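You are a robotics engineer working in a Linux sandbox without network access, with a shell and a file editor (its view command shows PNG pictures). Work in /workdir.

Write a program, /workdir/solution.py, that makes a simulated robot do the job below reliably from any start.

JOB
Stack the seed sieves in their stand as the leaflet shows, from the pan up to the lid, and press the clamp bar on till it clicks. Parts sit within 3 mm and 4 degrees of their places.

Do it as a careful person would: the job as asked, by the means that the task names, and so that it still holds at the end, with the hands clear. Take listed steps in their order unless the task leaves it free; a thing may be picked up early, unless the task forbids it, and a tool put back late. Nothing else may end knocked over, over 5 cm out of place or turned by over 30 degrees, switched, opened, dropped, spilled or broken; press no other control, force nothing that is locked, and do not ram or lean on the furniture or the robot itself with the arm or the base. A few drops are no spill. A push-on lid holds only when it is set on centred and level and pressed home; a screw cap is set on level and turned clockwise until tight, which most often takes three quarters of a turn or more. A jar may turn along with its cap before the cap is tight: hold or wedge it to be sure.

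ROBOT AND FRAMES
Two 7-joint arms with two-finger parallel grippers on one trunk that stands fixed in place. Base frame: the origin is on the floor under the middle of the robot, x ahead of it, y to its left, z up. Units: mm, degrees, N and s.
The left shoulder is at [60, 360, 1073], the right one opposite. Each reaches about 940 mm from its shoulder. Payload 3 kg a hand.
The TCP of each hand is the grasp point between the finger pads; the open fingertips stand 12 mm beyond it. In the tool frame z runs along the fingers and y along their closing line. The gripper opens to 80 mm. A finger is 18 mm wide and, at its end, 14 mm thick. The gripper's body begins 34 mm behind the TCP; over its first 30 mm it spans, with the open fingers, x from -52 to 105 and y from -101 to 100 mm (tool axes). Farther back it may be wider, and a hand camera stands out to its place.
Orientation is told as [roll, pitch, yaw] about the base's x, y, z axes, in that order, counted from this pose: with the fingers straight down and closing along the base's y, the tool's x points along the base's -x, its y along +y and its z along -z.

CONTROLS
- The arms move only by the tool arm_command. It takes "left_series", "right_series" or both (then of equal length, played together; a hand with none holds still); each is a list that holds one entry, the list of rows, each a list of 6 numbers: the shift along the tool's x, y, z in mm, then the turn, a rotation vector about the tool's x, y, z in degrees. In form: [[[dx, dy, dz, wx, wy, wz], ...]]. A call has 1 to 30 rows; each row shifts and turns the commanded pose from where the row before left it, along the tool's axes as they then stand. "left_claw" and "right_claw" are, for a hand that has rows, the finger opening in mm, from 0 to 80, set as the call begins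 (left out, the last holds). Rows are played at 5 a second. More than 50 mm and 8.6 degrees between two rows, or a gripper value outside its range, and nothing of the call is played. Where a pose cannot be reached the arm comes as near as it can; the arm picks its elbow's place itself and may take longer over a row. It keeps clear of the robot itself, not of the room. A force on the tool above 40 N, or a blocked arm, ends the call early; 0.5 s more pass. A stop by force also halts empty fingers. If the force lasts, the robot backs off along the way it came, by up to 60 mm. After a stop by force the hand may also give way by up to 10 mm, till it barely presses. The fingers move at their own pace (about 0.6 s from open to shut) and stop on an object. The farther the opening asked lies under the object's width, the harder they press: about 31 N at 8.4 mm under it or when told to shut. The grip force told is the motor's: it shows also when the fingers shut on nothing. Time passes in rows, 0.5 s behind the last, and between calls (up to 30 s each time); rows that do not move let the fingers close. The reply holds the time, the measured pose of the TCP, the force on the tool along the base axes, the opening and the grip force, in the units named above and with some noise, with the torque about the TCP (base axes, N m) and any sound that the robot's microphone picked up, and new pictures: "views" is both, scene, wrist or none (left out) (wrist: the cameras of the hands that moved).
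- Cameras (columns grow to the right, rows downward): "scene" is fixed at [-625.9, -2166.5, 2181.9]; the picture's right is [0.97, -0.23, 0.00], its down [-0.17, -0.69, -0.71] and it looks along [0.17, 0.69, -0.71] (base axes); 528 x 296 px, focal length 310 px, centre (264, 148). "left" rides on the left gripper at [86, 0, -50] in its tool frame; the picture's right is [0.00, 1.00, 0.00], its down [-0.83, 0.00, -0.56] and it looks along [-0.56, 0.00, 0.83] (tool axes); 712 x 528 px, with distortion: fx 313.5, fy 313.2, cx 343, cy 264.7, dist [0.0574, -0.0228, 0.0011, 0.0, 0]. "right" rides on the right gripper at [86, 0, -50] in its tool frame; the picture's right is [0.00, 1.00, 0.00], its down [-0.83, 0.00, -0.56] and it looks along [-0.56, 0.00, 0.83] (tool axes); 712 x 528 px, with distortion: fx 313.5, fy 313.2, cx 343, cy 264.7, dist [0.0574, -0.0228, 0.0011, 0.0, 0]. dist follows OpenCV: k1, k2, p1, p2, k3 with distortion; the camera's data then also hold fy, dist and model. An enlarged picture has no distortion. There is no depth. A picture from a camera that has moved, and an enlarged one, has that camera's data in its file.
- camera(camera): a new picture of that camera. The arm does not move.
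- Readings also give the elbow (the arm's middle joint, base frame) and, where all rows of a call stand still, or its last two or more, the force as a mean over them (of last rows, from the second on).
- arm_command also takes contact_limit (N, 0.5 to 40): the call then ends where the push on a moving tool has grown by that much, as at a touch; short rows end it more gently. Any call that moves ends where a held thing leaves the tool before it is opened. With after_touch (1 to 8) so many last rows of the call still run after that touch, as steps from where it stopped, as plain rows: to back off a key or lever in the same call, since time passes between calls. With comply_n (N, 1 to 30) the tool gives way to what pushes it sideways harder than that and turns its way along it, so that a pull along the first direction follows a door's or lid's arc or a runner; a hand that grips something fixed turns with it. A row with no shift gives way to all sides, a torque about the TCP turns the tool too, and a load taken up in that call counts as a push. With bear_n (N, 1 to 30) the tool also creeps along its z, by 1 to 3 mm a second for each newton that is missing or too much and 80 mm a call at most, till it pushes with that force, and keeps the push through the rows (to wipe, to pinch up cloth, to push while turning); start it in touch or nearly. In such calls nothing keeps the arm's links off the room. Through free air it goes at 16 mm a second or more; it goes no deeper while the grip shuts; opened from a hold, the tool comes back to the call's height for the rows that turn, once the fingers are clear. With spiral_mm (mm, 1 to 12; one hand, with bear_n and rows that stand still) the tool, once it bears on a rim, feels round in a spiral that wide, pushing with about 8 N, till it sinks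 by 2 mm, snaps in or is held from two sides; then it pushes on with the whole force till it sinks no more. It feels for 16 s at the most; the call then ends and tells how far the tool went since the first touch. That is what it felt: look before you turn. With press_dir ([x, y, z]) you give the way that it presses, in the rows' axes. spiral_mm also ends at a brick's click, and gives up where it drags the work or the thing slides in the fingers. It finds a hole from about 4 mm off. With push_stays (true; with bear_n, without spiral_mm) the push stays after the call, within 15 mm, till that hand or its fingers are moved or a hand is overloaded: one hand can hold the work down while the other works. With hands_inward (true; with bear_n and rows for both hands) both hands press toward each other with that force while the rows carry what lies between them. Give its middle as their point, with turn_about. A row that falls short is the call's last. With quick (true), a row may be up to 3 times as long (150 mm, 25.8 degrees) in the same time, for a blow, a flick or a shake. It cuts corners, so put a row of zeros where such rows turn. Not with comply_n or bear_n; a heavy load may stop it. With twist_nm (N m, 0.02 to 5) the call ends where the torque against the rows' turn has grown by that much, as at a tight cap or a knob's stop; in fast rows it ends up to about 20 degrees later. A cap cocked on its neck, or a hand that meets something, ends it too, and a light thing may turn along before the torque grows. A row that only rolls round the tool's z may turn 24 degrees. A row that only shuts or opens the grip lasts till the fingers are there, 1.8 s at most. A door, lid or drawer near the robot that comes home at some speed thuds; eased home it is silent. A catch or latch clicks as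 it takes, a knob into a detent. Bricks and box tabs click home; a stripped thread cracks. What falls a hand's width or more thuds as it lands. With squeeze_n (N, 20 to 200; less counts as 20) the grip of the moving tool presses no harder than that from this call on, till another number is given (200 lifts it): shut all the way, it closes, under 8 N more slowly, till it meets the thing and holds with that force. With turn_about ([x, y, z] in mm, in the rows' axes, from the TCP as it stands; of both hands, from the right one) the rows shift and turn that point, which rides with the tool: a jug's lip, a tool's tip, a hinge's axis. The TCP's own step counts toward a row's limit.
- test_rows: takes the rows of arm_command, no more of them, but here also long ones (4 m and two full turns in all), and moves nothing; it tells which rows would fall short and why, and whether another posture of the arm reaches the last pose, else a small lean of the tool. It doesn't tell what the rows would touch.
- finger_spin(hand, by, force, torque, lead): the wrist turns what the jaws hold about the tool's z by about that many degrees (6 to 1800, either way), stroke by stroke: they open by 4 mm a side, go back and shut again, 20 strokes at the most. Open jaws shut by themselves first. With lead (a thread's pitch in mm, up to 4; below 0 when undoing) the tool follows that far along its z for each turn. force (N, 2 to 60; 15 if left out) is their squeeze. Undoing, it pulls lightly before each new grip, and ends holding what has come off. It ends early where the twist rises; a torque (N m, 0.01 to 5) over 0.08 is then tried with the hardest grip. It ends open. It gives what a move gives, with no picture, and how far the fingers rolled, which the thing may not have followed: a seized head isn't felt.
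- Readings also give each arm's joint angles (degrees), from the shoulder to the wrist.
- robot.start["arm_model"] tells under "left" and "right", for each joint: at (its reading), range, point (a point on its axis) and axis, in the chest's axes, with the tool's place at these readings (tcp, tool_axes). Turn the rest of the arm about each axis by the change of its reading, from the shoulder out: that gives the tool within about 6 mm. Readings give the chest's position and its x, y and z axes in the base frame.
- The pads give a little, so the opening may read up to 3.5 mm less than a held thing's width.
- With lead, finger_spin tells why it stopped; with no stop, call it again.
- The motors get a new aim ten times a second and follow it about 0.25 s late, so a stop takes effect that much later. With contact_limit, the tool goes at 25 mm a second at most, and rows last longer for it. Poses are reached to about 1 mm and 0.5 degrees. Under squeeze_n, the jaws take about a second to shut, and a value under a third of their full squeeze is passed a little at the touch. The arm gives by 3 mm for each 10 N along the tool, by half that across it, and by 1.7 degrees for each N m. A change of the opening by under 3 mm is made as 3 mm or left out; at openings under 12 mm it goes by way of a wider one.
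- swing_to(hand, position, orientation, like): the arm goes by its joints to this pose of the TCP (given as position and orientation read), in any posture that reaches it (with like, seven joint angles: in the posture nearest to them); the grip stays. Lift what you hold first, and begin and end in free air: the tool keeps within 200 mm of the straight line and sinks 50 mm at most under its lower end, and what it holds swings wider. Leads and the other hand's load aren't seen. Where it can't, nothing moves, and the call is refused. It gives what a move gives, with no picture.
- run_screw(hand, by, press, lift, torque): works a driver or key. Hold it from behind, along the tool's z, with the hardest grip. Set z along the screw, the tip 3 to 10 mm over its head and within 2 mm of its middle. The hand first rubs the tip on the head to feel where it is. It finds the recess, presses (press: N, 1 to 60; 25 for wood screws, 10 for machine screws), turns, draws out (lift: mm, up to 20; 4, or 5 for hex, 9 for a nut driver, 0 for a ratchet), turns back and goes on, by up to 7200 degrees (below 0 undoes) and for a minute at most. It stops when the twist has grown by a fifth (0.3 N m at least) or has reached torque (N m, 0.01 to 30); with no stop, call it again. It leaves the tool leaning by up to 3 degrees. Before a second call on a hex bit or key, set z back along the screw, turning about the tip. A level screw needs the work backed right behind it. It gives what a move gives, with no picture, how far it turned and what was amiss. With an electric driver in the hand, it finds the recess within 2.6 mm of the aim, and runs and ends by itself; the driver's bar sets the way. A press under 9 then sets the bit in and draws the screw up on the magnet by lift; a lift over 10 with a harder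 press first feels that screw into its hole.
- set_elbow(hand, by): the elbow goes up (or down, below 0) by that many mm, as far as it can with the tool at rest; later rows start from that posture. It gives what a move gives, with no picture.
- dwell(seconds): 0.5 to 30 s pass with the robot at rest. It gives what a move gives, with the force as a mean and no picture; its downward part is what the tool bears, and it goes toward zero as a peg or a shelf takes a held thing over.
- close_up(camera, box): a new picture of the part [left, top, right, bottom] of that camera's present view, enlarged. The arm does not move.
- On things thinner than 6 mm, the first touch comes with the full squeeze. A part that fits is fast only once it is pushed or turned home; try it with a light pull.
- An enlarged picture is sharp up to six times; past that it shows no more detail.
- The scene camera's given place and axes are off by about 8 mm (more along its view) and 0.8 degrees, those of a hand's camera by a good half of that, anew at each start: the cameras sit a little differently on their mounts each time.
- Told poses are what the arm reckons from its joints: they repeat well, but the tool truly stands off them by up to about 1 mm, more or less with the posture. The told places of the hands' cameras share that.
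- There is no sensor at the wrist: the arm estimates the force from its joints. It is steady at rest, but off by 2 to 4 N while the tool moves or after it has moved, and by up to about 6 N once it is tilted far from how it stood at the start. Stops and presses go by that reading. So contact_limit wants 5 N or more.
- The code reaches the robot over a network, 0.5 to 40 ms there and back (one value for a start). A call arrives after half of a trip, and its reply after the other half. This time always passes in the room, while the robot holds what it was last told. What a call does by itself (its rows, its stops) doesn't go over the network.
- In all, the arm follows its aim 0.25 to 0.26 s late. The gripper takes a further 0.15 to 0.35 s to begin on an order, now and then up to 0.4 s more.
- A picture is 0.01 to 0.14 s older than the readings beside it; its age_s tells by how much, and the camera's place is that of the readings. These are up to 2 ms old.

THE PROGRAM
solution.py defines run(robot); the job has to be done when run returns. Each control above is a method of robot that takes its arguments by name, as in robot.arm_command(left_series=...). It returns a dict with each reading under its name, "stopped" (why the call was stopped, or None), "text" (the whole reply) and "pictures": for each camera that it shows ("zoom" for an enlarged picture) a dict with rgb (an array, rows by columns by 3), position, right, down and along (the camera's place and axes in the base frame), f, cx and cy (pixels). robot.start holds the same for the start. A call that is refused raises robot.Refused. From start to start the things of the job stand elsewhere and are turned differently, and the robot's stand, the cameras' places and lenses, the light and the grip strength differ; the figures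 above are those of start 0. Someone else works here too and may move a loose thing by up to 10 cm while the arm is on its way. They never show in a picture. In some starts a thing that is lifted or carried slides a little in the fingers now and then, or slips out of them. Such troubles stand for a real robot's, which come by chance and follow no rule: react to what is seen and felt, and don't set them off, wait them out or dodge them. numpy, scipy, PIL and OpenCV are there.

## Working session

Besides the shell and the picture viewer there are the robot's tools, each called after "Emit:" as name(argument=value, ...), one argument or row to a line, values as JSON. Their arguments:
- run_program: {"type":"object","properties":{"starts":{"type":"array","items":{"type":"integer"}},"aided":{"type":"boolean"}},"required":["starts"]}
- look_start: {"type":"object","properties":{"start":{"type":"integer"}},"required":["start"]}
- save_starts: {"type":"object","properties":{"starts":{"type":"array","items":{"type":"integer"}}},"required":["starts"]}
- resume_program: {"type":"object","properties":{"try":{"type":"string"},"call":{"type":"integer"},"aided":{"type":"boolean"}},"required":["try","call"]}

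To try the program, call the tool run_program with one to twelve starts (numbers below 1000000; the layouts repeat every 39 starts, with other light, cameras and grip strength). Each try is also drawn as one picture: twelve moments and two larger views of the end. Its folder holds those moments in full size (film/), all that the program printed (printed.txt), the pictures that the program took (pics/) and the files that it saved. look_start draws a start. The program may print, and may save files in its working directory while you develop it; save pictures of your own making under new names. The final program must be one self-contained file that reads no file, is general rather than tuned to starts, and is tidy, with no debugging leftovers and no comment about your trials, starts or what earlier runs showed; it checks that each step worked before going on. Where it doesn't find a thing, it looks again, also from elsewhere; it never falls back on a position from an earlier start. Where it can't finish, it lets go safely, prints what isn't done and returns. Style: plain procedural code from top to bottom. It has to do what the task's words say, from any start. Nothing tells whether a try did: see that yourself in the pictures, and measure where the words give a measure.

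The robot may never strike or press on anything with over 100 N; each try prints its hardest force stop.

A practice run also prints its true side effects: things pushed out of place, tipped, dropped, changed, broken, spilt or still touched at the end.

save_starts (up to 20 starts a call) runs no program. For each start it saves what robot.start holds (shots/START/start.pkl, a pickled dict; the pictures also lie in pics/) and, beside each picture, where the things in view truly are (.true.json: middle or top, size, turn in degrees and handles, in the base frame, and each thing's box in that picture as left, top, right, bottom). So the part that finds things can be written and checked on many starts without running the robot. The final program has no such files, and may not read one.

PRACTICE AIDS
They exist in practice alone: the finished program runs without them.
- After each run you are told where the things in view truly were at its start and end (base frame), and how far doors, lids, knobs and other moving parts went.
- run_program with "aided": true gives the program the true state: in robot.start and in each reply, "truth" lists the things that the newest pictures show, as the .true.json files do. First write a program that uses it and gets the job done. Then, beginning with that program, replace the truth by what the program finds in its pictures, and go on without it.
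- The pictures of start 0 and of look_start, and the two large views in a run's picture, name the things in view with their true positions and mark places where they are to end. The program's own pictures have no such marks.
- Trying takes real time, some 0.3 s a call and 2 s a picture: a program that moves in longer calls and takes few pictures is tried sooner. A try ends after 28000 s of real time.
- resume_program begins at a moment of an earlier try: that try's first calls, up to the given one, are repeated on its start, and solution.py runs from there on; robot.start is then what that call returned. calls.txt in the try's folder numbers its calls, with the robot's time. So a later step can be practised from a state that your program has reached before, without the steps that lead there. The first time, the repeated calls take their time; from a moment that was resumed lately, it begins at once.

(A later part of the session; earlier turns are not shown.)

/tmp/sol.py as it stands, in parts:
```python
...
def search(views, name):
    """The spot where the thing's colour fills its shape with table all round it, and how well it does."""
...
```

Emit:
run_program(
  starts=[78,79,80,81,82,83,84,85,86,87,88,89],
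  aided=true,
)

```text
start 78: the program ran to its end; ended at 666 s after 322 calls; force stops 0; side effects: none; picture: runs/011_start78/film.png
truly, at the start (base frame, mm): sieve stand middle [797.0, -87.0, 832.0], turned -12.0 degrees; seed pan middle [725.0, -237.0, 753.0], turned -8.0 degrees; blue sieve middle [614.0, 112.0, 753.0], turned -47.0 degrees; green sieve middle [727.0, 34.0, 753.0], turned -103.0 degrees; yellow sieve middle [642.0, 202.0, 753.0], turned -9.0 degrees; orange sieve middle [633.0, 7.0, 753.0], turned 81.0 degrees; red sieve middle [630.0, -142.0, 753.0], turned 138.0 degrees; sieve lid middle [678.0, -348.0, 753.0], turned 83.0 degrees; clamp bar middle [844.0, -258.0, 746.0], turned 99.0 degrees
truly, at the end (base frame, mm): sieve stand middle [797.0, -87.0, 832.0], turned -12.0 degrees; seed pan middle [797.0, -86.0, 767.0], turned -7.0 degrees; blue sieve middle [797.0, -86.0, 788.0], turned -11.0 degrees; green sieve middle [796.0, -86.0, 809.0], turned -14.0 degrees; yellow sieve middle [797.0, -86.0, 830.0], turned -14.0 degrees; orange sieve middle [797.0, -85.0, 851.0], turned -14.0 degrees; red sieve middle [797.0, -85.0, 872.0], turned -14.0 degrees; sieve lid middle [797.0, -85.0, 893.0], turned 82.0 degrees; clamp bar middle [797.0, -87.0, 913.0], turned 168.0 degrees
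yellow: it is not between the fingers
orange: it slipped out of the fingers
lid: the hand has no room to seat it
The sieves are stacked and the bar has clicked home.

start 79: the program ran to its end; ended at 569 s after 286 calls; force stops 0; side effects: none; picture: runs/011_start79/film.png
truly, at the start (base frame, mm): sieve stand middle [525.0, -7.0, 832.0], turned -180.0 degrees; seed pan middle [496.0, 125.0, 753.0], turned -140.0 degrees; blue sieve middle [675.0, 87.0, 753.0], turned 180.0 degrees; green sieve middle [593.0, 145.0, 753.0], turned -107.0 degrees; yellow sieve middle [859.0, 17.0, 753.0], turned 10.0 degrees; orange sieve middle [756.0, -93.0, 753.0], turned -114.0 degrees; red sieve middle [773.0, 128.0, 753.0], turned 122.0 degrees; sieve lid middle [693.0, 5.0, 753.0], turned -160.0 degrees; clamp bar middle [388.0, 13.0, 746.0], turned -100.0 degrees; leaflet middle [596.0, -312.0, 873.0], turned 172.0 degrees
truly, at the end (base frame, mm): sieve stand middle [525.0, -7.0, 832.0], turned -180.0 degrees; seed pan middle [525.0, -7.0, 767.0], turned -141.0 degrees; blue sieve middle [525.0, -7.0, 788.0], turned -179.0 degrees; green sieve middle [526.0, -8.0, 809.0], turned -179.0 degrees; yellow sieve middle [526.0, -7.0, 830.0], turned -178.0 degrees; orange sieve middle [525.0, -8.0, 851.0], turned -180.0 degrees; red sieve middle [525.0, -9.0, 872.0], turned -179.0 degrees; sieve lid middle [524.0, -9.0, 893.0], turned -160.0 degrees; clamp bar middle [525.0, -7.0, 913.0], turned 180.0 degrees; leaflet middle [596.0, -312.0, 873.0], turned 172.0 degrees
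yellow: it slipped out of the fingers
yellow: it is not where it was
The sieves are stacked and the bar has clicked home.

start 80: the program ran to its end; ended at 725 s after 372 calls; force stops 0; side effects: none; picture: runs/011_start80/film.png
truly, at the start (base frame, mm): sieve stand middle [581.0, -49.0, 832.0], turned -90.0 degrees; seed pan middle [436.0, -11.0, 753.0], turned 76.0 degrees; blue sieve middle [728.0, -137.0, 753.0], turned -110.0 degrees; green sieve middle [324.0, 83.0, 753.0], turned -47.0 degrees; yellow sieve middle [724.0, -41.0, 753.0], turned -83.0 degrees; orange sieve middle [708.0, 114.0, 753.0], turned -57.0 degrees; red sieve middle [850.0, 106.0, 753.0], turned 60.0 degrees; sieve lid middle [473.0, 109.0, 753.0], turned -33.0 degrees; clamp bar middle [348.0, -114.0, 746.0], turned -2.0 degrees; leaflet middle [496.0, -302.0, 873.0], turned 176.0 degrees
truly, at the end (base frame, mm): sieve stand middle [581.0, -49.0, 832.0], turned -90.0 degrees; seed pan middle [582.0, -49.0, 767.0], turned 73.0 degrees; blue sieve middle [582.0, -50.0, 788.0], turned -89.0 degrees; green sieve middle [582.0, -50.0, 809.0], turned -91.0 degrees; yellow sieve middle [583.0, -49.0, 830.0], turned -89.0 degrees; orange sieve middle [583.0, -48.0, 851.0], turned -89.0 degrees; red sieve middle [582.0, -49.0, 872.0], turned -89.0 degrees; sieve lid middle [582.0, -49.0, 893.0], turned -39.0 degrees; clamp bar middle [581.0, -49.0, 913.0], turned -90.0 degrees; leaflet middle [496.0, -302.0, 873.0], turned 176.0 degrees
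green: it is not between the fingers
bar: the hand did not get there
bar: it does not click
The sieves are stacked and the bar has clicked home.

start 81: the program ran to its end; ended at 631 s after 306 calls; force stops 0; side effects: none; picture: runs/011_start81/film.png
truly, at the start (base frame, mm): sieve stand middle [306.0, -7.0, 832.0], turned -87.0 degrees; seed pan middle [562.0, -119.0, 753.0], turned -1.0 degrees; blue sieve middle [704.0, 137.0, 753.0], turned 90.0 degrees; green sieve middle [347.0, 137.0, 753.0], turned -60.0 degrees; yellow sieve middle [857.0, 55.0, 753.0], turned 75.0 degrees; orange sieve middle [668.0, -82.0, 753.0], turned 84.0 degrees; red sieve middle [452.0, -7.0, 753.0], turned 129.0 degrees; sieve lid middle [584.0, 102.0, 753.0], turned 104.0 degrees; clamp bar middle [423.0, -148.0, 746.0], turned 19.0 degrees; leaflet middle [526.0, -322.0, 873.0], turned 175.0 degrees
truly, at the end (base frame, mm): sieve stand middle [306.0, -7.0, 832.0], turned -87.0 degrees; seed pan middle [306.0, -7.0, 767.0], turned 1.0 degrees; blue sieve middle [306.0, -7.0, 788.0], turned -86.0 degrees; green sieve middle [307.0, -8.0, 809.0], turned -88.0 degrees; yellow sieve middle [307.0, -7.0, 830.0], turned -85.0 degrees; orange sieve middle [307.0, -8.0, 851.0], turned -86.0 degrees; red sieve middle [306.0, -8.0, 872.0], turned -88.0 degrees; sieve lid middle [306.0, -7.0, 893.0], turned 104.0 degrees; clamp bar middle [423.0, -148.0, 746.0], turned 19.0 degrees; leaflet middle [526.0, -322.0, 873.0], turned 175.0 degrees
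bar: no hand can get at it
bar: no hand can get at it
bar: no hand can get at it
bar: no hand can get at it
bar: no hand can get at it
bar: no hand can get at it
bar: no hand can get at it
bar: no hand can get at it
bar: no hand can get at it
bar: no hand can get at it
Not in place: bar

start 82: the program ran to its end; ended at 432 s after 221 calls; force stops 0; side effects: none; picture: runs/011_start82/film.png
truly, at the start (base frame, mm): sieve stand middle [610.0, -65.0, 832.0], turned 175.0 degrees; seed pan middle [445.0, -30.0, 753.0], turned -98.0 degrees; blue sieve middle [548.0, -176.0, 753.0], turned -153.0 degrees; green sieve middle [652.0, -198.0, 753.0], turned 108.0 degrees; yellow sieve middle [787.0, -29.0, 753.0], turned 61.0 degrees; orange sieve middle [798.0, -135.0, 753.0], turned -89.0 degrees; red sieve middle [799.0, 73.0, 753.0], turned 68.0 degrees; sieve lid middle [526.0, 39.0, 753.0], turned -177.0 degrees; clamp bar middle [399.0, -114.0, 746.0], turned -20.0 degrees; leaflet middle [577.0, -381.0, 873.0], turned 171.0 degrees
truly, at the end (base frame, mm): sieve stand middle [610.0, -65.0, 832.0], turned 175.0 degrees; seed pan middle [611.0, -65.0, 767.0], turned -98.0 degrees; blue sieve middle [612.0, -65.0, 788.0], turned -4.0 degrees; green sieve middle [612.0, -64.0, 809.0], turned -5.0 degrees; yellow sieve middle [611.0, -64.0, 830.0], turned -6.0 degrees; orange sieve middle [611.0, -64.0, 851.0], turned -6.0 degrees; red sieve middle [611.0, -65.0, 872.0], turned -4.0 degrees; sieve lid middle [610.0, -66.0, 893.0], turned -178.0 degrees; clamp bar middle [610.0, -65.0, 913.0], turned -4.0 degrees; leaflet middle [577.0, -381.0, 873.0], turned 171.0 degrees
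The sieves are stacked and the bar has clicked home.

start 83: the program ran to its end; ended at 551 s after 264 calls; force stops 0; side effects: none; picture: runs/011_start83/film.png
truly, at the start (base frame, mm): sieve stand middle [505.0, 19.0, 832.0], turned 175.0 degrees; seed pan middle [344.0, -53.0, 753.0], turned 23.0 degrees; blue sieve middle [782.0, 108.0, 753.0], turned -69.0 degrees; green sieve middle [491.0, -135.0, 753.0], turned -147.0 degrees; yellow sieve middle [880.0, -89.0, 753.0], turned -97.0 degrees; orange sieve middle [584.0, 130.0, 753.0], turned -70.0 degrees; red sieve middle [668.0, 28.0, 753.0], turned -150.0 degrees; sieve lid middle [330.0, -145.0, 753.0], turned 104.0 degrees; clamp bar middle [651.0, -141.0, 746.0], turned 16.0 degrees; leaflet middle [632.0, -311.0, 873.0], turned -174.0 degrees
truly, at the end (base frame, mm): sieve stand middle [505.0, 19.0, 832.0], turned 175.0 degrees; seed pan middle [506.0, 20.0, 767.0], turned 21.0 degrees; blue sieve middle [506.0, 20.0, 788.0], turned -5.0 degrees; green sieve middle [506.0, 21.0, 809.0], turned -6.0 degrees; yellow sieve middle [506.0, 21.0, 830.0], turned -5.0 degrees; orange sieve middle [506.0, 21.0, 851.0], turned -5.0 degrees; red sieve middle [506.0, 20.0, 872.0], turned -6.0 degrees; sieve lid middle [505.0, 20.0, 893.0], turned 105.0 degrees; clamp bar middle [505.0, 19.0, 913.0], turned -5.0 degrees; leaflet middle [632.0, -311.0, 873.0], turned -174.0 degrees
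bar: something is in the hand's way
The sieves are stacked and the bar has clicked home.

start 84: the program ran to its end; ended at 956 s after 431 calls; force stops 0; side effects: none; picture: runs/011_start84/film.png
truly, at the start (base frame, mm): sieve stand middle [607.0, 44.0, 832.0], turned -6.0 degrees; seed pan middle [651.0, 171.0, 753.0], turned -15.0 degrees; blue sieve middle [417.0, 108.0, 753.0], turned -115.0 degrees; green sieve middle [310.0, 2.0, 753.0], turned -72.0 degrees; yellow sieve middle [845.0, -142.0, 753.0], turned 82.0 degrees; orange sieve middle [475.0, -49.0, 753.0], turned 173.0 degrees; red sieve middle [744.0, -32.0, 753.0], turned -165.0 degrees; sieve lid middle [775.0, 97.0, 753.0], turned 95.0 degrees; leaflet middle [566.0, -334.0, 873.0], turned -173.0 degrees
truly, at the end (base frame, mm): sieve stand middle [607.0, 44.0, 832.0], turned -6.0 degrees; seed pan middle [608.0, 44.0, 767.0], turned -13.0 degrees; blue sieve middle [610.0, 44.0, 791.0], turned -5.0 degrees; green sieve middle [280.0, 3.0, 753.0], turned -46.0 degrees; yellow sieve middle [845.0, -142.0, 753.0], turned 82.0 degrees; orange sieve middle [475.0, -49.0, 753.0], turned 173.0 degrees; red sieve middle [744.0, -32.0, 753.0], turned -165.0 degrees; sieve lid middle [775.0, 97.0, 753.0], turned 95.0 degrees; clamp bar middle [331.0, -132.0, 746.0], turned 51.0 degrees; leaflet middle [566.0, -334.0, 873.0], turned -173.0 degrees
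green: its seat is not to be seen
green: its seat is not to be seen
green: its seat is not to be seen
green: its seat is not to be seen
green: its seat is not to be seen
green: its seat is not to be seen
green: its seat is not to be seen
green: its seat is not to be seen
green: its seat is not to be seen
green: it slipped out of the fingers
Not in place: green, yellow, orange, red, lid, bar

start 85: the program ran to its end; ended at 673 s after 321 calls; force stops 0; side effects: pressed on joinery with the arm or base; picture: runs/011_start85/film.png
truly, at the start (base frame, mm): sieve stand middle [441.0, 77.0, 832.0], turned -78.0 degrees; seed pan middle [304.0, 10.0, 753.0], turned 31.0 degrees; blue sieve middle [630.0, 148.0, 753.0], turned 62.0 degrees; green sieve middle [365.0, -105.0, 753.0], turned 84.0 degrees; yellow sieve middle [833.0, -49.0, 753.0], turned 58.0 degrees; orange sieve middle [663.0, -100.0, 753.0], turned -135.0 degrees; red sieve middle [762.0, 48.0, 753.0], turned 92.0 degrees; sieve lid middle [485.0, -115.0, 753.0], turned 39.0 degrees; clamp bar middle [564.0, 10.0, 746.0], turned -96.0 degrees; leaflet middle [638.0, -297.0, 873.0], turned 177.0 degrees
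truly, at the end (base frame, mm): sieve stand middle [440.0, 77.0, 832.0], turned -78.0 degrees; seed pan middle [441.0, 77.0, 767.0], turned 31.0 degrees; blue sieve middle [442.0, 78.0, 788.0], turned -80.0 degrees; green sieve middle [442.0, 78.0, 809.0], turned -81.0 degrees; yellow sieve middle [442.0, 78.0, 830.0], turned -80.0 degrees; orange sieve middle [441.0, 79.0, 851.0], turned -78.0 degrees; red sieve middle [442.0, 78.0, 872.0], turned -76.0 degrees; sieve lid middle [441.0, 79.0, 893.0], turned 42.0 degrees; clamp bar middle [440.0, 77.0, 913.0], turned -78.0 degrees; leaflet middle [638.0, -297.0, 873.0], turned 177.0 degrees
pan: it has shifted in the fingers
red: it is not between the fingers
red: it slipped out of the fingers
The sieves are stacked and the bar has clicked home.

start 86: the program ran to its end; ended at 551 s after 266 calls; force stops 0; side effects: none; picture: runs/011_start86/film.png
truly, at the start (base frame, mm): sieve stand middle [588.0, -59.0, 832.0], turned -174.0 degrees; seed pan middle [400.0, -62.0, 753.0], turned 64.0 degrees; blue sieve middle [531.0, 73.0, 753.0], turned -49.0 degrees; green sieve middle [343.0, 85.0, 753.0], turned -11.0 degrees; yellow sieve middle [888.0, -175.0, 753.0], turned 124.0 degrees; orange sieve middle [730.0, 2.0, 753.0], turned -98.0 degrees; red sieve middle [744.0, -118.0, 753.0], turned 60.0 degrees; sieve lid middle [790.0, 84.0, 753.0], turned 95.0 degrees; clamp bar middle [477.0, -178.0, 746.0], turned 26.0 degrees; leaflet middle [566.0, -350.0, 873.0], turned -179.0 degrees
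truly, at the end (base frame, mm): sieve stand middle [588.0, -59.0, 832.0], turned -174.0 degrees; seed pan middle [588.0, -59.0, 767.0], turned 64.0 degrees; blue sieve middle [589.0, -60.0, 788.0], turned -173.0 degrees; green sieve middle [589.0, -60.0, 809.0], turned -172.0 degrees; yellow sieve middle [588.0, -60.0, 830.0], turned -172.0 degrees; orange sieve middle [588.0, -60.0, 851.0], turned -173.0 degrees; red sieve middle [587.0, -60.0, 872.0], turned -175.0 degrees; sieve lid middle [587.0, -59.0, 893.0], turned 95.0 degrees; clamp bar middle [588.0, -59.0, 913.0], turned 6.0 degrees; leaflet middle [566.0, -352.0, 873.0], turned -178.0 degrees
The sieves are stacked and the bar has clicked home.

start 87: the program ran to its end; ended at 545 s after 264 calls; force stops 0; side effects: none; picture: runs/011_start87/film.png
truly, at the start (base frame, mm): sieve stand middle [556.0, -125.0, 832.0], turned 169.0 degrees; seed pan middle [298.0, -1.0, 753.0], turned 160.0 degrees; blue sieve middle [409.0, 35.0, 753.0], turned -8.0 degrees; green sieve middle [361.0, -240.0, 753.0], turned -98.0 degrees; yellow sieve middle [734.0, -182.0, 753.0], turned 174.0 degrees; orange sieve middle [778.0, 82.0, 753.0], turned -129.0 degrees; red sieve middle [797.0, -92.0, 753.0], turned -122.0 degrees; sieve lid middle [649.0, 16.0, 753.0], turned -162.0 degrees; clamp bar middle [518.0, -229.0, 746.0], turned -10.0 degrees; leaflet middle [525.0, -418.0, 873.0], turned 176.0 degrees
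truly, at the end (base frame, mm): sieve stand middle [556.0, -125.0, 832.0], turned 169.0 degrees; seed pan middle [557.0, -125.0, 767.0], turned 161.0 degrees; blue sieve middle [557.0, -125.0, 788.0], turned -11.0 degrees; green sieve middle [557.0, -125.0, 809.0], turned -10.0 degrees; yellow sieve middle [557.0, -125.0, 830.0], turned -10.0 degrees; orange sieve middle [558.0, -125.0, 851.0], turned -13.0 degrees; red sieve middle [558.0, -124.0, 872.0], turned -12.0 degrees; sieve lid middle [558.0, -124.0, 893.0], turned -163.0 degrees; clamp bar middle [556.0, -125.0, 913.0], turned -11.0 degrees; leaflet middle [525.0, -418.0, 873.0], turned 176.0 degrees
The sieves are stacked and the bar has clicked home.

start 88: the program ran to its end; ended at 560 s after 279 calls; force stops 0; side effects: pressed on joinery with the arm or base; picture: runs/011_start88/film.png
truly, at the start (base frame, mm): sieve stand middle [621.0, 10.0, 832.0], turned -175.0 degrees; seed pan middle [699.0, -100.0, 753.0], turned 7.0 degrees; blue sieve middle [830.0, -24.0, 753.0], turned -57.0 degrees; green sieve middle [480.0, 39.0, 753.0], turned -66.0 degrees; yellow sieve middle [810.0, -126.0, 753.0], turned -3.0 degrees; orange sieve middle [886.0, 82.0, 753.0], turned -109.0 degrees; red sieve middle [766.0, 89.0, 753.0], turned -140.0 degrees; sieve lid middle [415.0, 141.0, 753.0], turned -25.0 degrees; clamp bar middle [455.0, -78.0, 746.0], turned 174.0 degrees; leaflet middle [615.0, -313.0, 873.0], turned -179.0 degrees
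truly, at the end (base frame, mm): sieve stand middle [621.0, 10.0, 832.0], turned -175.0 degrees; seed pan middle [621.0, 10.0, 767.0], turned 9.0 degrees; blue sieve middle [621.0, 10.0, 788.0], turned -176.0 degrees; green sieve middle [622.0, 9.0, 809.0], turned -176.0 degrees; yellow sieve middle [622.0, 9.0, 830.0], turned -174.0 degrees; orange sieve middle [622.0, 9.0, 851.0], turned -175.0 degrees; red sieve middle [623.0, 8.0, 872.0], turned -174.0 degrees; sieve lid middle [623.0, 9.0, 893.0], turned -25.0 degrees; clamp bar middle [621.0, 10.0, 913.0], turned -176.0 degrees; leaflet middle [615.0, -313.0, 873.0], turned -179.0 degrees
blue: it slipped out of the fingers
green: it is not where it was
The sieves are stacked and the bar has clicked home.

start 89: the program ran to its end; ended at 722 s after 352 calls; force stops 0; side effects: none; picture: runs/011_start89/film.png
truly, at the start (base frame, mm): sieve stand middle [489.0, -91.0, 832.0], turned 2.0 degrees; seed pan middle [494.0, 37.0, 753.0], turned 20.0 degrees; blue sieve middle [659.0, -61.0, 753.0], turned 26.0 degrees; green sieve middle [333.0, -152.0, 753.0], turned 178.0 degrees; yellow sieve middle [874.0, -45.0, 753.0], turned -90.0 degrees; orange sieve middle [687.0, -179.0, 753.0], turned 161.0 degrees; red sieve middle [651.0, 34.0, 753.0], turned 97.0 degrees; sieve lid middle [380.0, 93.0, 753.0], turned 58.0 degrees; clamp bar middle [509.0, -193.0, 746.0], turned -165.0 degrees; leaflet middle [481.0, -347.0, 873.0], turned 178.0 degrees
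truly, at the end (base frame, mm): sieve stand middle [489.0, -91.0, 832.0], turned 2.0 degrees; seed pan middle [489.0, -92.0, 767.0], turned 3.0 degrees; blue sieve middle [488.0, -92.0, 788.0], turned -179.0 degrees; green sieve middle [489.0, -92.0, 809.0], turned -178.0 degrees; yellow sieve middle [490.0, -92.0, 830.0], turned -177.0 degrees; orange sieve middle [489.0, -92.0, 851.0], turned -177.0 degrees; red sieve middle [488.0, -92.0, 872.0], turned -179.0 degrees; sieve lid middle [489.0, -89.0, 895.0], turned 43.0 degrees; clamp bar middle [509.0, -193.0, 746.0], turned -165.0 degrees; leaflet middle [481.0, -347.0, 873.0], turned 178.0 degrees
pan: it is not between the fingers
lid: it slipped out of the fingers
bar: no hand can get at it
bar: no hand can get at it
bar: no hand can get at it
bar: no hand can get at it
bar: no hand can get at it
bar: no hand can get at it
bar: no hand can get at it
bar: no hand can get at it
bar: no hand can get at it
bar: no hand can get at it
Not in place: bar
```

```bash
cd /workdir; for s in 85 88; do echo == $s; grep -h 'elbow' runs/011_start$s/log.txt | python3 -c "
import sys,re
L=[l for l in sys.stdin]
rows=[]
for l in L:
    m=re.search(r'elbow \((-?\d+) (-?\d+) (-?\d+)\)',l)
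    if m: rows.append((int(m[2]),l))
for y,l in sorted(rows)[:5]: print(l[:220].rstrip())
"; grep -h '# *[0-9]* elbow' runs/011_start$s/log.txt | cut -c1-160; done; for s in 78 79 80 81 82 83 84 85 86 87 88 89; do echo -n "$s: "; grep -oh 'elbow ([-0-9 ]*)' runs/011_start$s/log.txt | tr -d '()' | awk '{if($3<m)m=$3; if($3>M)M=$3; if($2<x)x=$2} END{print m,M,x}'; done
```

```text
== 85
 543.1       #260 r 12  -> [383.9 -130.3 1085.5] [0.4 4.5 129.8] F [-1.6 0.7 -0.4] w 45.00 stopped in row 7 (right hand): the arm was blocked (forearm on something outside); the com  elbow (89 -495 1369)
 564.8       #267 r 7  -> [383.5 -133.1 1084.9] [0.6 4.6 129.7] F [0.5 0.1 1.0] w 45.00 stopped in row 2 (right hand): the arm was blocked (forearm on something outside); the com  elbow (78 -486 1374)
 586.6       #277 r 7  -> [379.6 -143.5 1083.9] [1.2 5.2 128.9] F [-0.1 -1.1 1.1] w 45.00 stopped in row 2 (right hand): the arm was blocked (forearm on something outside); the com  elbow (65 -486 1374)
 445.9       #212 r 18  -> [503.9 -262.6 1122.6] [-0.3 9.6 139.9] F [-0.6 -0.8 1.1] w 79.80 stopped in row 12 (right hand): the arm was blocked (forearm on something outside); the co  elbow (63 -477 1378)
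 614.8       #292 r 18  -> [493.7 -268.3 1123.8] [0.2 9.3 138.0] F [-0.1 0.4 0.7] w 79.80 stopped in row 13 (right hand): the arm was blocked (forearm on something outside); the co  elbow (52 -477 1378)
  40.6       #18 elbow (23.10 -331.10 1395.90) (25.30 -16.30 30.60 141.60 10.20 52.80 -20.80) (305.90 12.10 1022.90) None
 107.9       #49 elbow (106.10 407.70 1393.10) (-90.40 20.80 146.10 144.20 -13.80 54.10 -44.20) (305.70 9.10 1025.60) None
 127.2       #59 elbow (140.10 379.00 1389.00) (-78.40 12.60 115.40 138.40 -15.40 48.10 -63.20) (442.00 76.20 984.60) None
 146.0       #70 elbow (239.10 364.90 1345.90) (-20.30 21.30 44.10 110.40 -17.50 55.40 -124.00) (631.80 147.70 985.00) None
 531.9       #250 elbow (115.20 -222.10 1363.90) (-89.40 -14.60 136.40 117.90 13.00 52.20 -100.90) (440.20 76.10 984.80) None
 547.0       #262 elbow (-107.90 564.90 1264.00) (41.50 -66.50 -31.50 149.60 -29.10 92.60 -65.50) (331.30 396.20 1148.90) None
 569.8       #270 elbow (282.90 356.00 1310.90) (162.00 -34.40 -118.60 102.90 -22.70 72.90 -134.70) (537.80 12.00 984.90) None
== 88
 412.1       #191 r 4  -> [399.7 -295.7 1116.7] [-0.3 1.0 68.6] F [-0.6 -1.1 1.5] w 71.80 stopped in row 2 (right hand): the arm was blocked (forearm on something outside); the com  elbow (-44 -472 1362)
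 369.4       #172 r 6  -> [428.8 -256.4 1110.3] [-0.4 0.4 56.8] F [0.4 0.2 2.4] w 71.80 stopped in row 2 (right hand): the arm was blocked (forearm on something outside); the com  elbow (3 -470 1375)
 352.9       #167 r 19  -> [439.3 -246.0 1108.5] [-0.3 0.1 52.9] F [-0.7 0.6 -0.4] w 71.80 stopped in row 14 (right hand): the arm was blocked (forearm on something outside); the co  elbow (18 -467 1379)
 379.6       #178 r 5  -> [421.2 -266.2 1110.3] [-0.3 0.9 59.9] F [0.6 1.0 1.2] w 71.80 stopped in row 2 (right hand): the arm was blocked (forearm on something outside); the com  elbow (-10 -465 1374)
 398.4       #186 r 5  -> [411.6 -280.1 1113.1] [-0.4 1.0 63.9] F [0.2 0.6 0.6] w 71.80 stopped in row 2 (right hand): the arm was blocked (forearm on something outside); the com  elbow (-28 -463 1370)
  58.2       #27 elbow (239.90 -246.10 1320.90) (31.70 26.00 2.00 95.20 -0.60 58.80 -118.30) (620.80 10.40 985.30) None
 174.7       #78 elbow (205.90 -170.90 1296.00) (59.00 33.00 -20.00 86.30 12.30 63.00 64.30) (570.50 119.80 985.30) None
 268.6       #117 elbow (96.90 301.10 1392.00) (-27.00 -6.90 56.90 130.00 7.30 54.10 3.50) (496.00 100.30 1025.40) None
 289.3       #127 elbow (257.90 288.00 1323.00) (10.40 26.40 25.00 97.80 -12.70 58.50 -87.10) (621.40 8.90 984.90) None
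 338.0       #157 elbow (209.00 -199.00 1315.30) (57.40 28.90 -28.30 94.90 15.10 59.70 61.90) (621.30 10.90 985.40) None
 524.0       #258 elbow (197.10 280.90 1359.00) (10.60 16.10 39.50 115.20 -13.00 52.90 -129.20) (455.00 -79.00 984.90) None
 542.0       #268 elbow (250.00 279.20 1326.10) (15.60 25.20 18.80 98.30 -9.40 57.80 -137.60) (621.30 10.00 985.10) None
78: -423 585 -150
79: -472 369 -150
80: -485 591 -147
81: -479 583 -149
82: -417 538 -149
83: -476 631 -149
84: -427 668 -151
85: -495 667 -151
86: -468 392 -150
87: -450 518 -150
88: -472 577 -150
89: -447 584 -172
```

View /workdir/runs/011_start88/film.png

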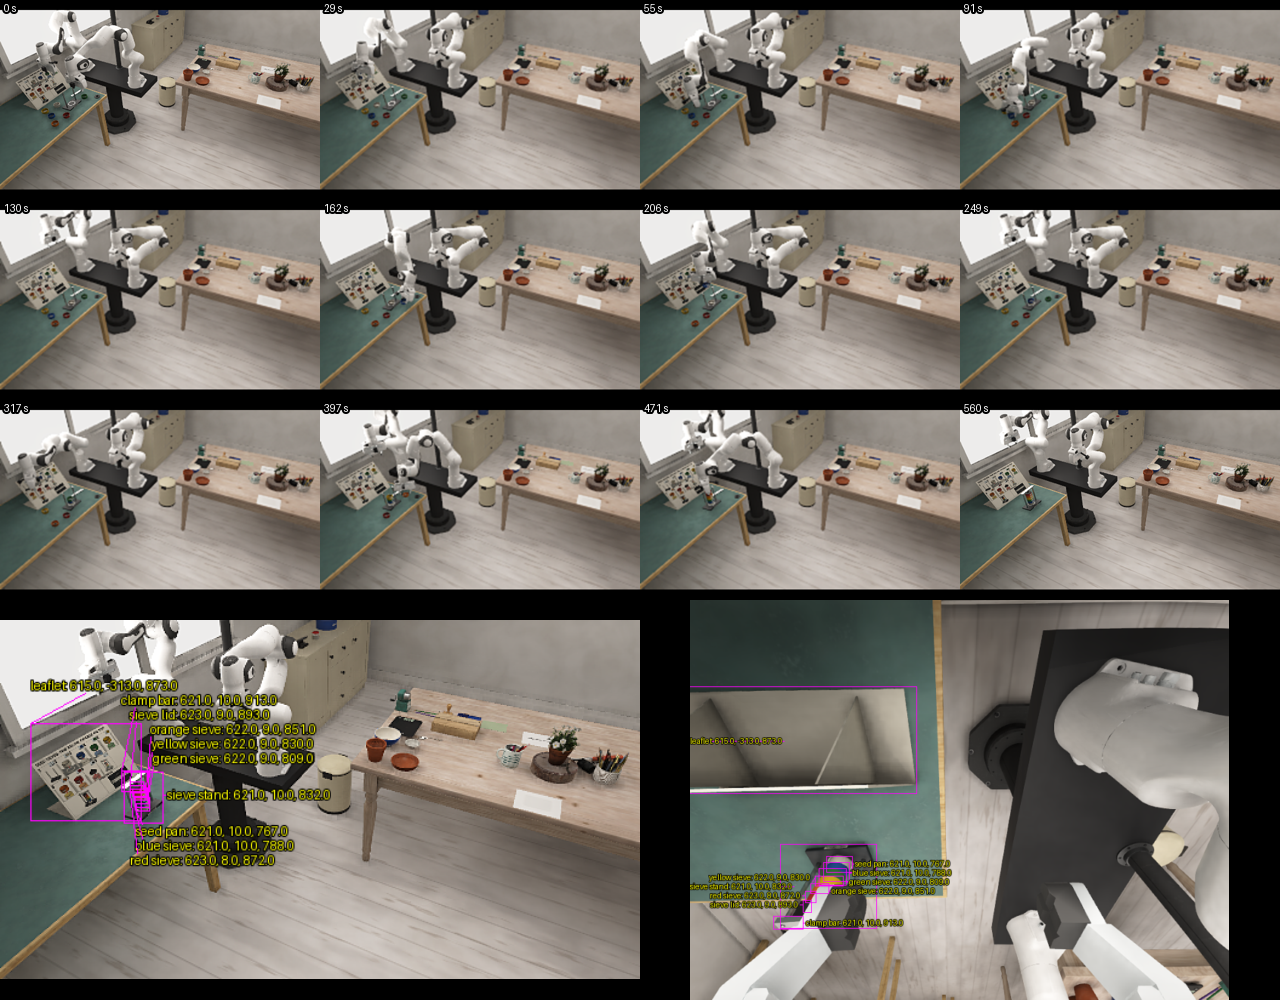

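```bash
cd /workdir && cat > dev/elbows.py <<'E'
import sys,re,numpy as np
prev={}
for l in open(f'/workdir/runs/{sys.argv[1]}/log.txt'):
    m=re.search(r'#(\d+) ([lr]) (\d+) (.*)-> \[(.*?)\] \[(.*?)\].*elbow \((.*?)\)',l)
    if m: n,h,rows,p,o,e=m[1],m[2],m[3],np.array(m[5].split(),float),np.array(m[6].split(),float),np.array(m[7].split(),float)
    else:
        m=re.search(r'#(\d+) (elbow|swing) \((.*?)\) \((.*?)\) \((.*?)\)',l)
        if not m: continue
        n,rows,e,p=m[1],m[2]+' '+m[4],np.array(m[3].split(),float),np.array(m[5].split(),float); o=[0,0,0]
        h=min('lr',key=lambda h:abs(np.linalg.norm(e-[60,360 if h=='l' else -360,1073])-326.5))
    s=np.array([60,360 if h=='l' else -360]); d=(p[:2]-s)/np.linalg.norm(p[:2]-s); lat=(e[:2]-s)@[-d[1],d[0]]
    if abs(lat-prev.get(h,0))>float(sys.argv[2]) or len(rows)>3: print(n,h,rows,p.round(),'pitch',o[1],'yaw',o[2],'turn',round((o[2]-np.degrees(np.arctan2(d[1],d[0]))+(45 if h=='l' else -45)+180)%360-180),'lat',round(prev.get(h,0)),'->',round(lat),'elbow',e)
    prev[h]=lat
E
python3 dev/elbows.py 011_start88 8 | head -90; grep -h blocked runs/011_start88/log.txt | head -1; grep -n blocked runs/011_start88/calls.txt | head -2
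```

```text
3 r 13 [ 331. -400. 1150.] pitch -0.5 yaw 90.1 turn 53 lat 1 -> -107 elbow [-148. -438. 1313.]
4 l 6 [ 420.  100. 1130.] pitch 21.9 yaw -10.0 turn 71 lat 4 -> -5 elbow [  91.  331. 1397.]
8 l 12 [ 740.   80. 1090.] pitch 22.1 yaw 169.9 turn -123 lat -3 -> 25 elbow [ 251.  309. 1333.]
10 l 18 [ 329.  399. 1148.] pitch -0.4 yaw -89.7 turn -53 lat 25 -> -18 elbow [-143.  312. 1324.]
11 r 13 [ 420. -100. 1129.] pitch 22.0 yaw 10.2 turn -71 lat -107 -> 12 elbow [  88. -325. 1396.]
13 r 12 [ 599. -171. 1099.] pitch 12.1 yaw 99.6 turn 35 lat 12 -> 0 elbow [ 162. -324. 1381.]
15 r 12 [ 740.  -79. 1091.] pitch 22.1 yaw -170.0 turn 123 lat 0 -> -39 elbow [ 256. -321. 1331.]
19 r 4 [ 700. -100.  830.] pitch 0.1 yaw 150.1 turn 83 lat -40 -> -50 elbow [ 331. -304. 1246.]
27 r elbow 31.70 26.00 2.00 95.20 -0.60 58.80 -118.30 [621.  10. 985.] pitch 0 yaw 0 turn -78 lat -48 -> -4 elbow [ 239.9 -246.1 1320.9]
46 r 22 [ 421. -100. 1131.] pitch 21.9 yaw 9.9 turn -71 lat 0 -> -12 elbow [ 101. -345. 1397.]
48 r 12 [ 599. -170. 1100.] pitch 11.8 yaw 100.1 turn 36 lat -12 -> 13 elbow [ 157. -312. 1381.]
52 r 18 [ 329. -398. 1152.] pitch 0.2 yaw 89.4 turn 53 lat 7 -> -72 elbow [-150. -403. 1319.]
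53 l 13 [ 420.   99. 1130.] pitch 21.9 yaw -9.8 turn 71 lat -18 -> -74 elbow [  60.  269. 1387.]
55 l 12 [ 600.  170. 1100.] pitch 12.0 yaw -100.6 turn -36 lat -74 -> 43 elbow [ 181.  363. 1376.]
57 l 11 [ 741.   80. 1090.] pitch 22.3 yaw 170.3 turn -122 lat 43 -> 127 elbow [ 301.  398. 1290.]
59 l 18 [ 329.  400. 1149.] pitch -0.1 yaw -89.8 turn -53 lat 127 -> 239 elbow [-104.  577. 1254.]
60 r 19 [ 825.  -23. 1026.] pitch 30.1 yaw -179.9 turn 111 lat -72 -> 6 elbow [ 312. -242. 1244.]
69 r 9 [563. 122. 985.] pitch 29.8 yaw 159.9 turn 71 lat 7 -> 34 elbow [ 189. -189. 1319.]
70 r 5 [564. 122. 796.] pitch 29.8 yaw 160.0 turn 71 lat 34 -> 50 elbow [ 227. -131. 1235.]
76 r 7 [563. 123. 985.] pitch 31.9 yaw 159.9 turn 71 lat 51 -> 36 elbow [ 188. -187. 1319.]
77 r 23 [570. 120. 985.] pitch 0.3 yaw -28.2 turn -116 lat 36 -> 52 elbow [ 196. -161. 1293.]
78 r elbow 59.00 33.00 -20.00 86.30 12.30 63.00 64.30 [570. 120. 985.] pitch 0 yaw 0 turn -88 lat 52 -> 38 elbow [ 205.9 -170.9 1296. ]
83 r 5 [571. 119. 789.] pitch -0.1 yaw -21.2 turn -109 lat 31 -> 40 elbow [ 245. -132. 1217.]
87 r 9 [570. 120. 985.] pitch 0.3 yaw -20.7 turn -109 lat 38 -> 29 elbow [ 212. -178. 1298.]
88 r 29 [622.  10. 985.] pitch 0.4 yaw -142.6 turn 139 lat 29 -> -33 elbow [ 256. -270. 1318.]
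98 r 30 [485.  37. 985.] pitch 0.2 yaw -25.8 turn -114 lat -34 -> 4 elbow [ 161. -260. 1367.]
100 r 4 [482.  39. 829.] pitch 0.0 yaw -33.9 turn -122 lat 5 -> 15 elbow [ 207. -200. 1317.]
102 r 9 [ 482.   39. 1046.] pitch 0.3 yaw -33.9 turn -122 lat 15 -> 4 elbow [ 145. -274. 1376.]
103 r 7 [ 419. -100. 1130.] pitch 21.7 yaw 10.0 turn -71 lat 4 -> -11 elbow [  99. -345. 1397.]
105 r 12 [ 601. -170. 1100.] pitch 12.1 yaw 100.3 turn 36 lat -11 -> 12 elbow [ 157. -313. 1381.]
109 r 18 [ 329. -399. 1151.] pitch 0.1 yaw 89.7 turn 53 lat 11 -> -80 elbow [-150. -410. 1318.]
110 l 13 [ 420.   99. 1130.] pitch 21.9 yaw -10.0 turn 71 lat 239 -> 38 elbow [ 116.  366. 1395.]
112 l 12 [ 599.  171. 1099.] pitch 11.7 yaw -100.1 turn -36 lat 38 -> -32 elbow [ 149.  295. 1380.]
114 l 12 [ 740.   80. 1090.] pitch 22.1 yaw 170.0 turn -123 lat -32 -> -61 elbow [ 217.  229. 1327.]
116 l 21 [ 496.  100. 1026.] pitch 0.1 yaw -21.7 turn 54 lat -61 -> -99 elbow [  66.  241. 1377.]
117 l elbow -27.00 -6.90 56.90 130.00 7.30 54.10 3.50 [ 496.  100. 1025.] pitch 0 yaw 0 turn 76 lat -99 -> -32 elbow [  96.9  301.1 1392. ]
118 l 5 [496. 101. 985.] pitch 0.2 yaw -21.8 turn 54 lat -32 -> -4 elbow [ 126.  316. 1390.]
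119 l 4 [496. 101. 830.] pitch -0.1 yaw -22.3 turn 53 lat -4 -> 94 elbow [ 258.  352. 1333.]
125 l 9 [496. 101. 985.] pitch 0.2 yaw -21.1 turn 55 lat 104 -> -3 elbow [ 128.  316. 1389.]
126 l 13 [622.   9. 985.] pitch 0.0 yaw -126.9 turn -50 lat -3 -> 126 elbow [ 306.  355. 1287.]
127 l elbow 10.40 26.40 25.00 97.80 -12.70 58.50 -87.10 [621.   9. 985.] pitch 0 yaw 0 turn 77 lat 126 -> 44 elbow [ 257.9  288.  1323. ]
129 l 4 [621.  11. 837.] pitch -1.1 yaw -127.3 turn -50 lat 44 -> 58 elbow [ 307.  275. 1269.]
144 l 7 [ 620.   10. 1045.] pitch -1.8 yaw -120.0 turn -43 lat 54 -> 40 elbow [ 242.  293. 1336.]
145 l 12 [ 331.  401. 1148.] pitch -0.2 yaw -90.3 turn -54 lat 40 -> -15 elbow [-142.  314. 1326.]
146 r 17 [ 810. -127. 1025.] pitch 0.1 yaw 136.9 turn 75 lat -80 -> 6 elbow [ 352. -263. 1184.]
156 r 21 [622.  11. 985.] pitch -0.3 yaw -37.0 turn -115 lat 10 -> 69 elbow [ 201. -184. 1309.]
157 r elbow 57.40 28.90 -28.30 94.90 15.10 59.70 61.90 [621.  11. 985.] pitch 0 yaw 0 turn -78 lat 69 -> 52 elbow [ 209.  -199.  1315.3]
166 r 6 [ 622.   11. 1045.] pitch 0.5 yaw -37.0 turn -115 lat 53 -> 40 elbow [ 207. -215. 1326.]
167 r 19 [ 439. -246. 1108.] pitch 0.1 yaw 52.9 turn -9 lat 40 -> -90 elbow [  18. -467. 1379.]
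168 l 19 [ 881.   81. 1025.] pitch 30.0 yaw 179.8 turn -116 lat -15 -> 19 elbow [ 353.  281. 1195.]
177 l 9 [880.  82. 985.] pitch 30.0 yaw 179.9 turn -116 lat 12 -> 22 elbow [ 356.  283. 1187.]
179 l 13 [445.  28. 985.] pitch 30.0 yaw -140.2 turn -54 lat 22 -> -11 elbow [ 118.  296. 1388.]
180 l 5 [446.  26. 797.] pitch 30.2 yaw -139.8 turn -54 lat -11 -> 9 elbow [ 226.  228. 1321.]
187 l 7 [445.  26. 985.] pitch 30.2 yaw -140.0 turn -54 lat 7 -> -11 elbow [ 120.  294. 1387.]
188 l 14 [450.  30. 986.] pitch -0.1 yaw -34.9 turn 50 lat -11 -> 0 elbow [ 123.  307. 1389.]
189 l 4 [450.  31. 829.] pitch 0.1 yaw -35.1 turn 50 lat 0 -> 22 elbow [ 212.  261. 1344.]
191 r 4 [ 400. -296. 1117.] pitch 1.0 yaw 68.6 turn 13 lat -81 -> -91 elbow [ -44. -472. 1362.]
196 l 9 [451.  28. 985.] pitch -0.2 yaw -34.1 turn 51 lat 28 -> 0 elbow [ 124.  306. 1389.]
197 r 3 [ 398. -298. 1117.] pitch 1.3 yaw 69.5 turn 14 lat -91 -> -70 elbow [ -52. -452. 1365.]
198 l 14 [621.  10. 985.] pitch -0.4 yaw -142.1 turn -65 lat 0 -> 36 elbow [ 253.  282. 1325.]
200 l 3 [621.  10. 884.] pitch -1.4 yaw -142.0 turn -65 lat 36 -> 46 elbow [ 287.  272. 1291.]
209 l 18 [766.  87. 985.] pitch 0.1 yaw -2.1 turn 64 lat 40 -> -6 elbow [ 319.  254. 1241.]
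212 r 3 [ 380. -324. 1111.] pitch 3.6 yaw 77.5 turn 26 lat -69 -> -60 elbow [ -74. -436. 1361.]
220 r 3 [ 371. -337. 1117.] pitch 3.3 yaw 79.9 turn 31 lat -60 -> -71 elbow [ -89. -442. 1352.]
221 l 5 [622.  10. 985.] pitch -0.1 yaw -37.3 turn 40 lat -4 -> 10 elbow [ 239.  260. 1327.]
230 r 2 [ 369. -339. 1117.] pitch 3.4 yaw 80.2 turn 31 lat -71 -> -59 elbow [ -94. -430. 1353.]
232 l 8 [414. 141. 985.] pitch 0.2 yaw 20.0 turn 97 lat 10 -> -8 elbow [  52.  356. 1399.]
233 l 4 [415. 141. 831.] pitch 0.2 yaw 19.9 turn 97 lat -8 -> 5 elbow [ 170.  298. 1374.]
235 r 2 [ 354. -364. 1130.] pitch 2.2 yaw 84.5 turn 40 lat -59 -> -82 elbow [-118. -440. 1335.]
240 l 9 [416. 141. 985.] pitch -0.2 yaw 20.0 turn 97 lat 7 -> -7 elbow [  54.  355. 1399.]
242 l 7 [619.  10. 986.] pitch -0.3 yaw 20.0 turn 97 lat -7 -> 9 elbow [ 238.  259. 1328.]
255 r 2 [ 351. -368. 1131.] pitch 2.1 yaw 85.1 turn 42 lat -84 -> -72 elbow [-123. -427. 1335.]
257 l 26 [455. -79. 985.] pitch 0.2 yaw 173.8 turn -93 lat 10 -> 48 elbow [ 196.  281. 1359.]
258 l elbow 10.60 16.10 39.50 115.20 -13.00 52.90 -129.20 [455. -79. 985.] pitch 0 yaw 0 turn 93 lat 48 -> 49 elbow [ 197.1  280.9 1359. ]
259 l 4 [455. -78. 820.] pitch -0.3 yaw 173.9 turn -93 lat 49 -> 84 elbow [ 273.  249. 1295.]
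261 r 1 [ 330. -400. 1149.] pitch -0.2 yaw 90.3 turn 54 lat -72 -> -106 elbow [-146. -437. 1314.]
266 l 10 [454. -78. 985.] pitch -0.2 yaw 174.0 turn -93 lat 87 -> 52 elbow [ 198.  284. 1359.]
267 l 6 [621.  10. 985.] pitch 0.3 yaw -175.3 turn -98 lat 52 -> 60 elbow [ 266.  302. 1320.]
268 l elbow 15.60 25.20 18.80 98.30 -9.40 57.80 -137.60 [621.  10. 985.] pitch 0 yaw 0 turn 77 lat 60 -> 32 elbow [ 250.   279.2 1326.1]
279 l 16 [ 330.  399. 1152.] pitch 0.3 yaw -89.8 turn -53 lat 30 -> -19 elbow [-141.  312. 1326.]
   3.2       #3 r 13  -> [330.8 -399.8 1149.7] [-0.4 -0.5 90.1] F [1.7 1.1 1.8] w 79.90 stopped in row 13 (right hand): the arm was blocked; the commanded pose is now the measure  elbow (-148 -438 1313)
```

```bash
cd /workdir && for s in 78 79 84 85 88 89; do echo == $s; grep -B5 -m1 'slipped out' runs/011_start$s/log.txt | cut -c1-250 | sed 's/elbow (.*//'; done; grep -h 'left the' runs/011_start*/calls.txt | head -3 | cut -c1-400
```

```text
== 78
 384.3       #178 picture right
 384.3    fit orange [634.6 6.7 741.5] moved [1.0 -0.4 1.5] yaw -0.00 tilt [0.0 -0.0] q 0.81 err[1.6 -0.3 1.5] true yaw 81.0 tilt 0
 384.3       #179 r 1 {right_claw=0.00} -> [633.6 6.5 763.6] [0.0 -0.2 118.1] F [0.0 1.3 0.2] w 57.40   
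 386.1    label 234.00 sharp 0.145 this (234.00 0.14)
 386.1       #180 r 9  -> [632.9 8.2 985.8] [0.1 0.1 118.1] F [-1.0 1.6 -0.4] w 39.40 stopped in row 9 (right hand): the held thing left the tool; the commanded pose is now the thud 
 388.6 !! rise it slipped out of the fingers
== 79
 179.1       #89 picture left
 179.1    fit yellow [860.1 17.9 740.5] moved [0.8 -0.3 0.5] yaw -0.00 tilt [0.0 0.0] q 0.92 err[1.1 0.9 0.5] true yaw 10.0 tilt 0
 179.1       #90 l 1 {left_claw=0.00} -> [851.8 17.1 767.4] [0.0 35.1 -174.4] F [-1.1 -1.8 1.6] w 57.60   
 180.6    label 98.00 sharp 0.021 this (98.00 0.02)
 180.6       #91 l 9  -> [852.0 18.1 983.9] [0.1 34.8 -174.5] F [-1.7 -1.4 0.8] w 0.80 stopped in row 9 (left hand): the held thing left the tool; the commanded pose is now the  thud 
 183.0 !! rise it slipped out of the fingers
== 84
== 85
 416.8       #195 picture left
 416.8    fit red [753.4 114.9 738.9] moved [0.9 0.8 -1.1] yaw -0.00 tilt [0.0 0.0] q 0.84 err[1.4 -0.1 -1.1] true yaw 96.0 tilt 0
 416.8       #196 l 1 {left_claw=0.00} -> [751.9 114.3 764.0] [0.0 -0.1 -135.7] F [0.3 -0.9 0.8] w 57.30   
 418.7    label 141.00 sharp 0.260 this (141.00 0.26)
 418.7       #197 l 9  -> [752.9 114.3 984.6] [0.0 -0.1 -135.7] F [0.3 -0.4 -0.7] w 0.00 stopped in row 9 (left hand): the held thing left the tool; the commanded pose is now the  thud 
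 421.5 !! rise it slipped out of the fingers
== 88
  89.2       #42 picture right
  89.2    fit blue [829.9 -23.8 739.9] moved [0.2 0.3 -0.1] yaw 0.00 tilt [-0.0 0.0] q 0.89 err[-0.1 0.2 -0.1] true yaw -57.0 tilt 0
  89.2       #43 r 1 {right_claw=0.00} -> [824.9 -24.6 765.8] [0.4 25.1 -173.9] F [0.5 0.8 1.3] w 57.50   
  91.0    label 27.00 sharp 0.036 this (27.00 0.04)
  91.0       #44 r 9  -> [825.9 -25.3 985.3] [-0.1 24.8 -174.1] F [0.1 1.4 -0.3] w 47.50 stopped in row 9 (right hand): the held thing left the tool; the commanded pose is now the thud 
  93.5 !! rise it slipped out of the fingers
== 89
 371.7       #189 picture right
 371.7    fit lid [375.0 95.2 737.2] moved [-1.9 0.8 -2.8] yaw -0.00 tilt [-0.0 0.0] q 0.87 err[-5.0 2.2 -2.8] true yaw 58.0 tilt 0
 371.7       #190 r 1 {right_claw=0.00} -> [376.5 94.8 765.5] [-0.3 0.3 140.1] F [3.3 -0.6 0.1] w 18.50   
 373.1       #191 r 9  -> [376.7 94.0 984.8] [0.0 0.0 140.0] F [2.4 -0.6 -0.2] w 18.50   
 375.4       #192 r 7  -> [454.0 -35.1 985.3] [0.0 0.0 140.2] F [2.5 -0.3 -0.7] w 0.00 stopped in row 5 (right hand): the held thing left the tool; the commanded pose is now the thud 
 376.9 !! fit_part it slipped out of the fingers
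```

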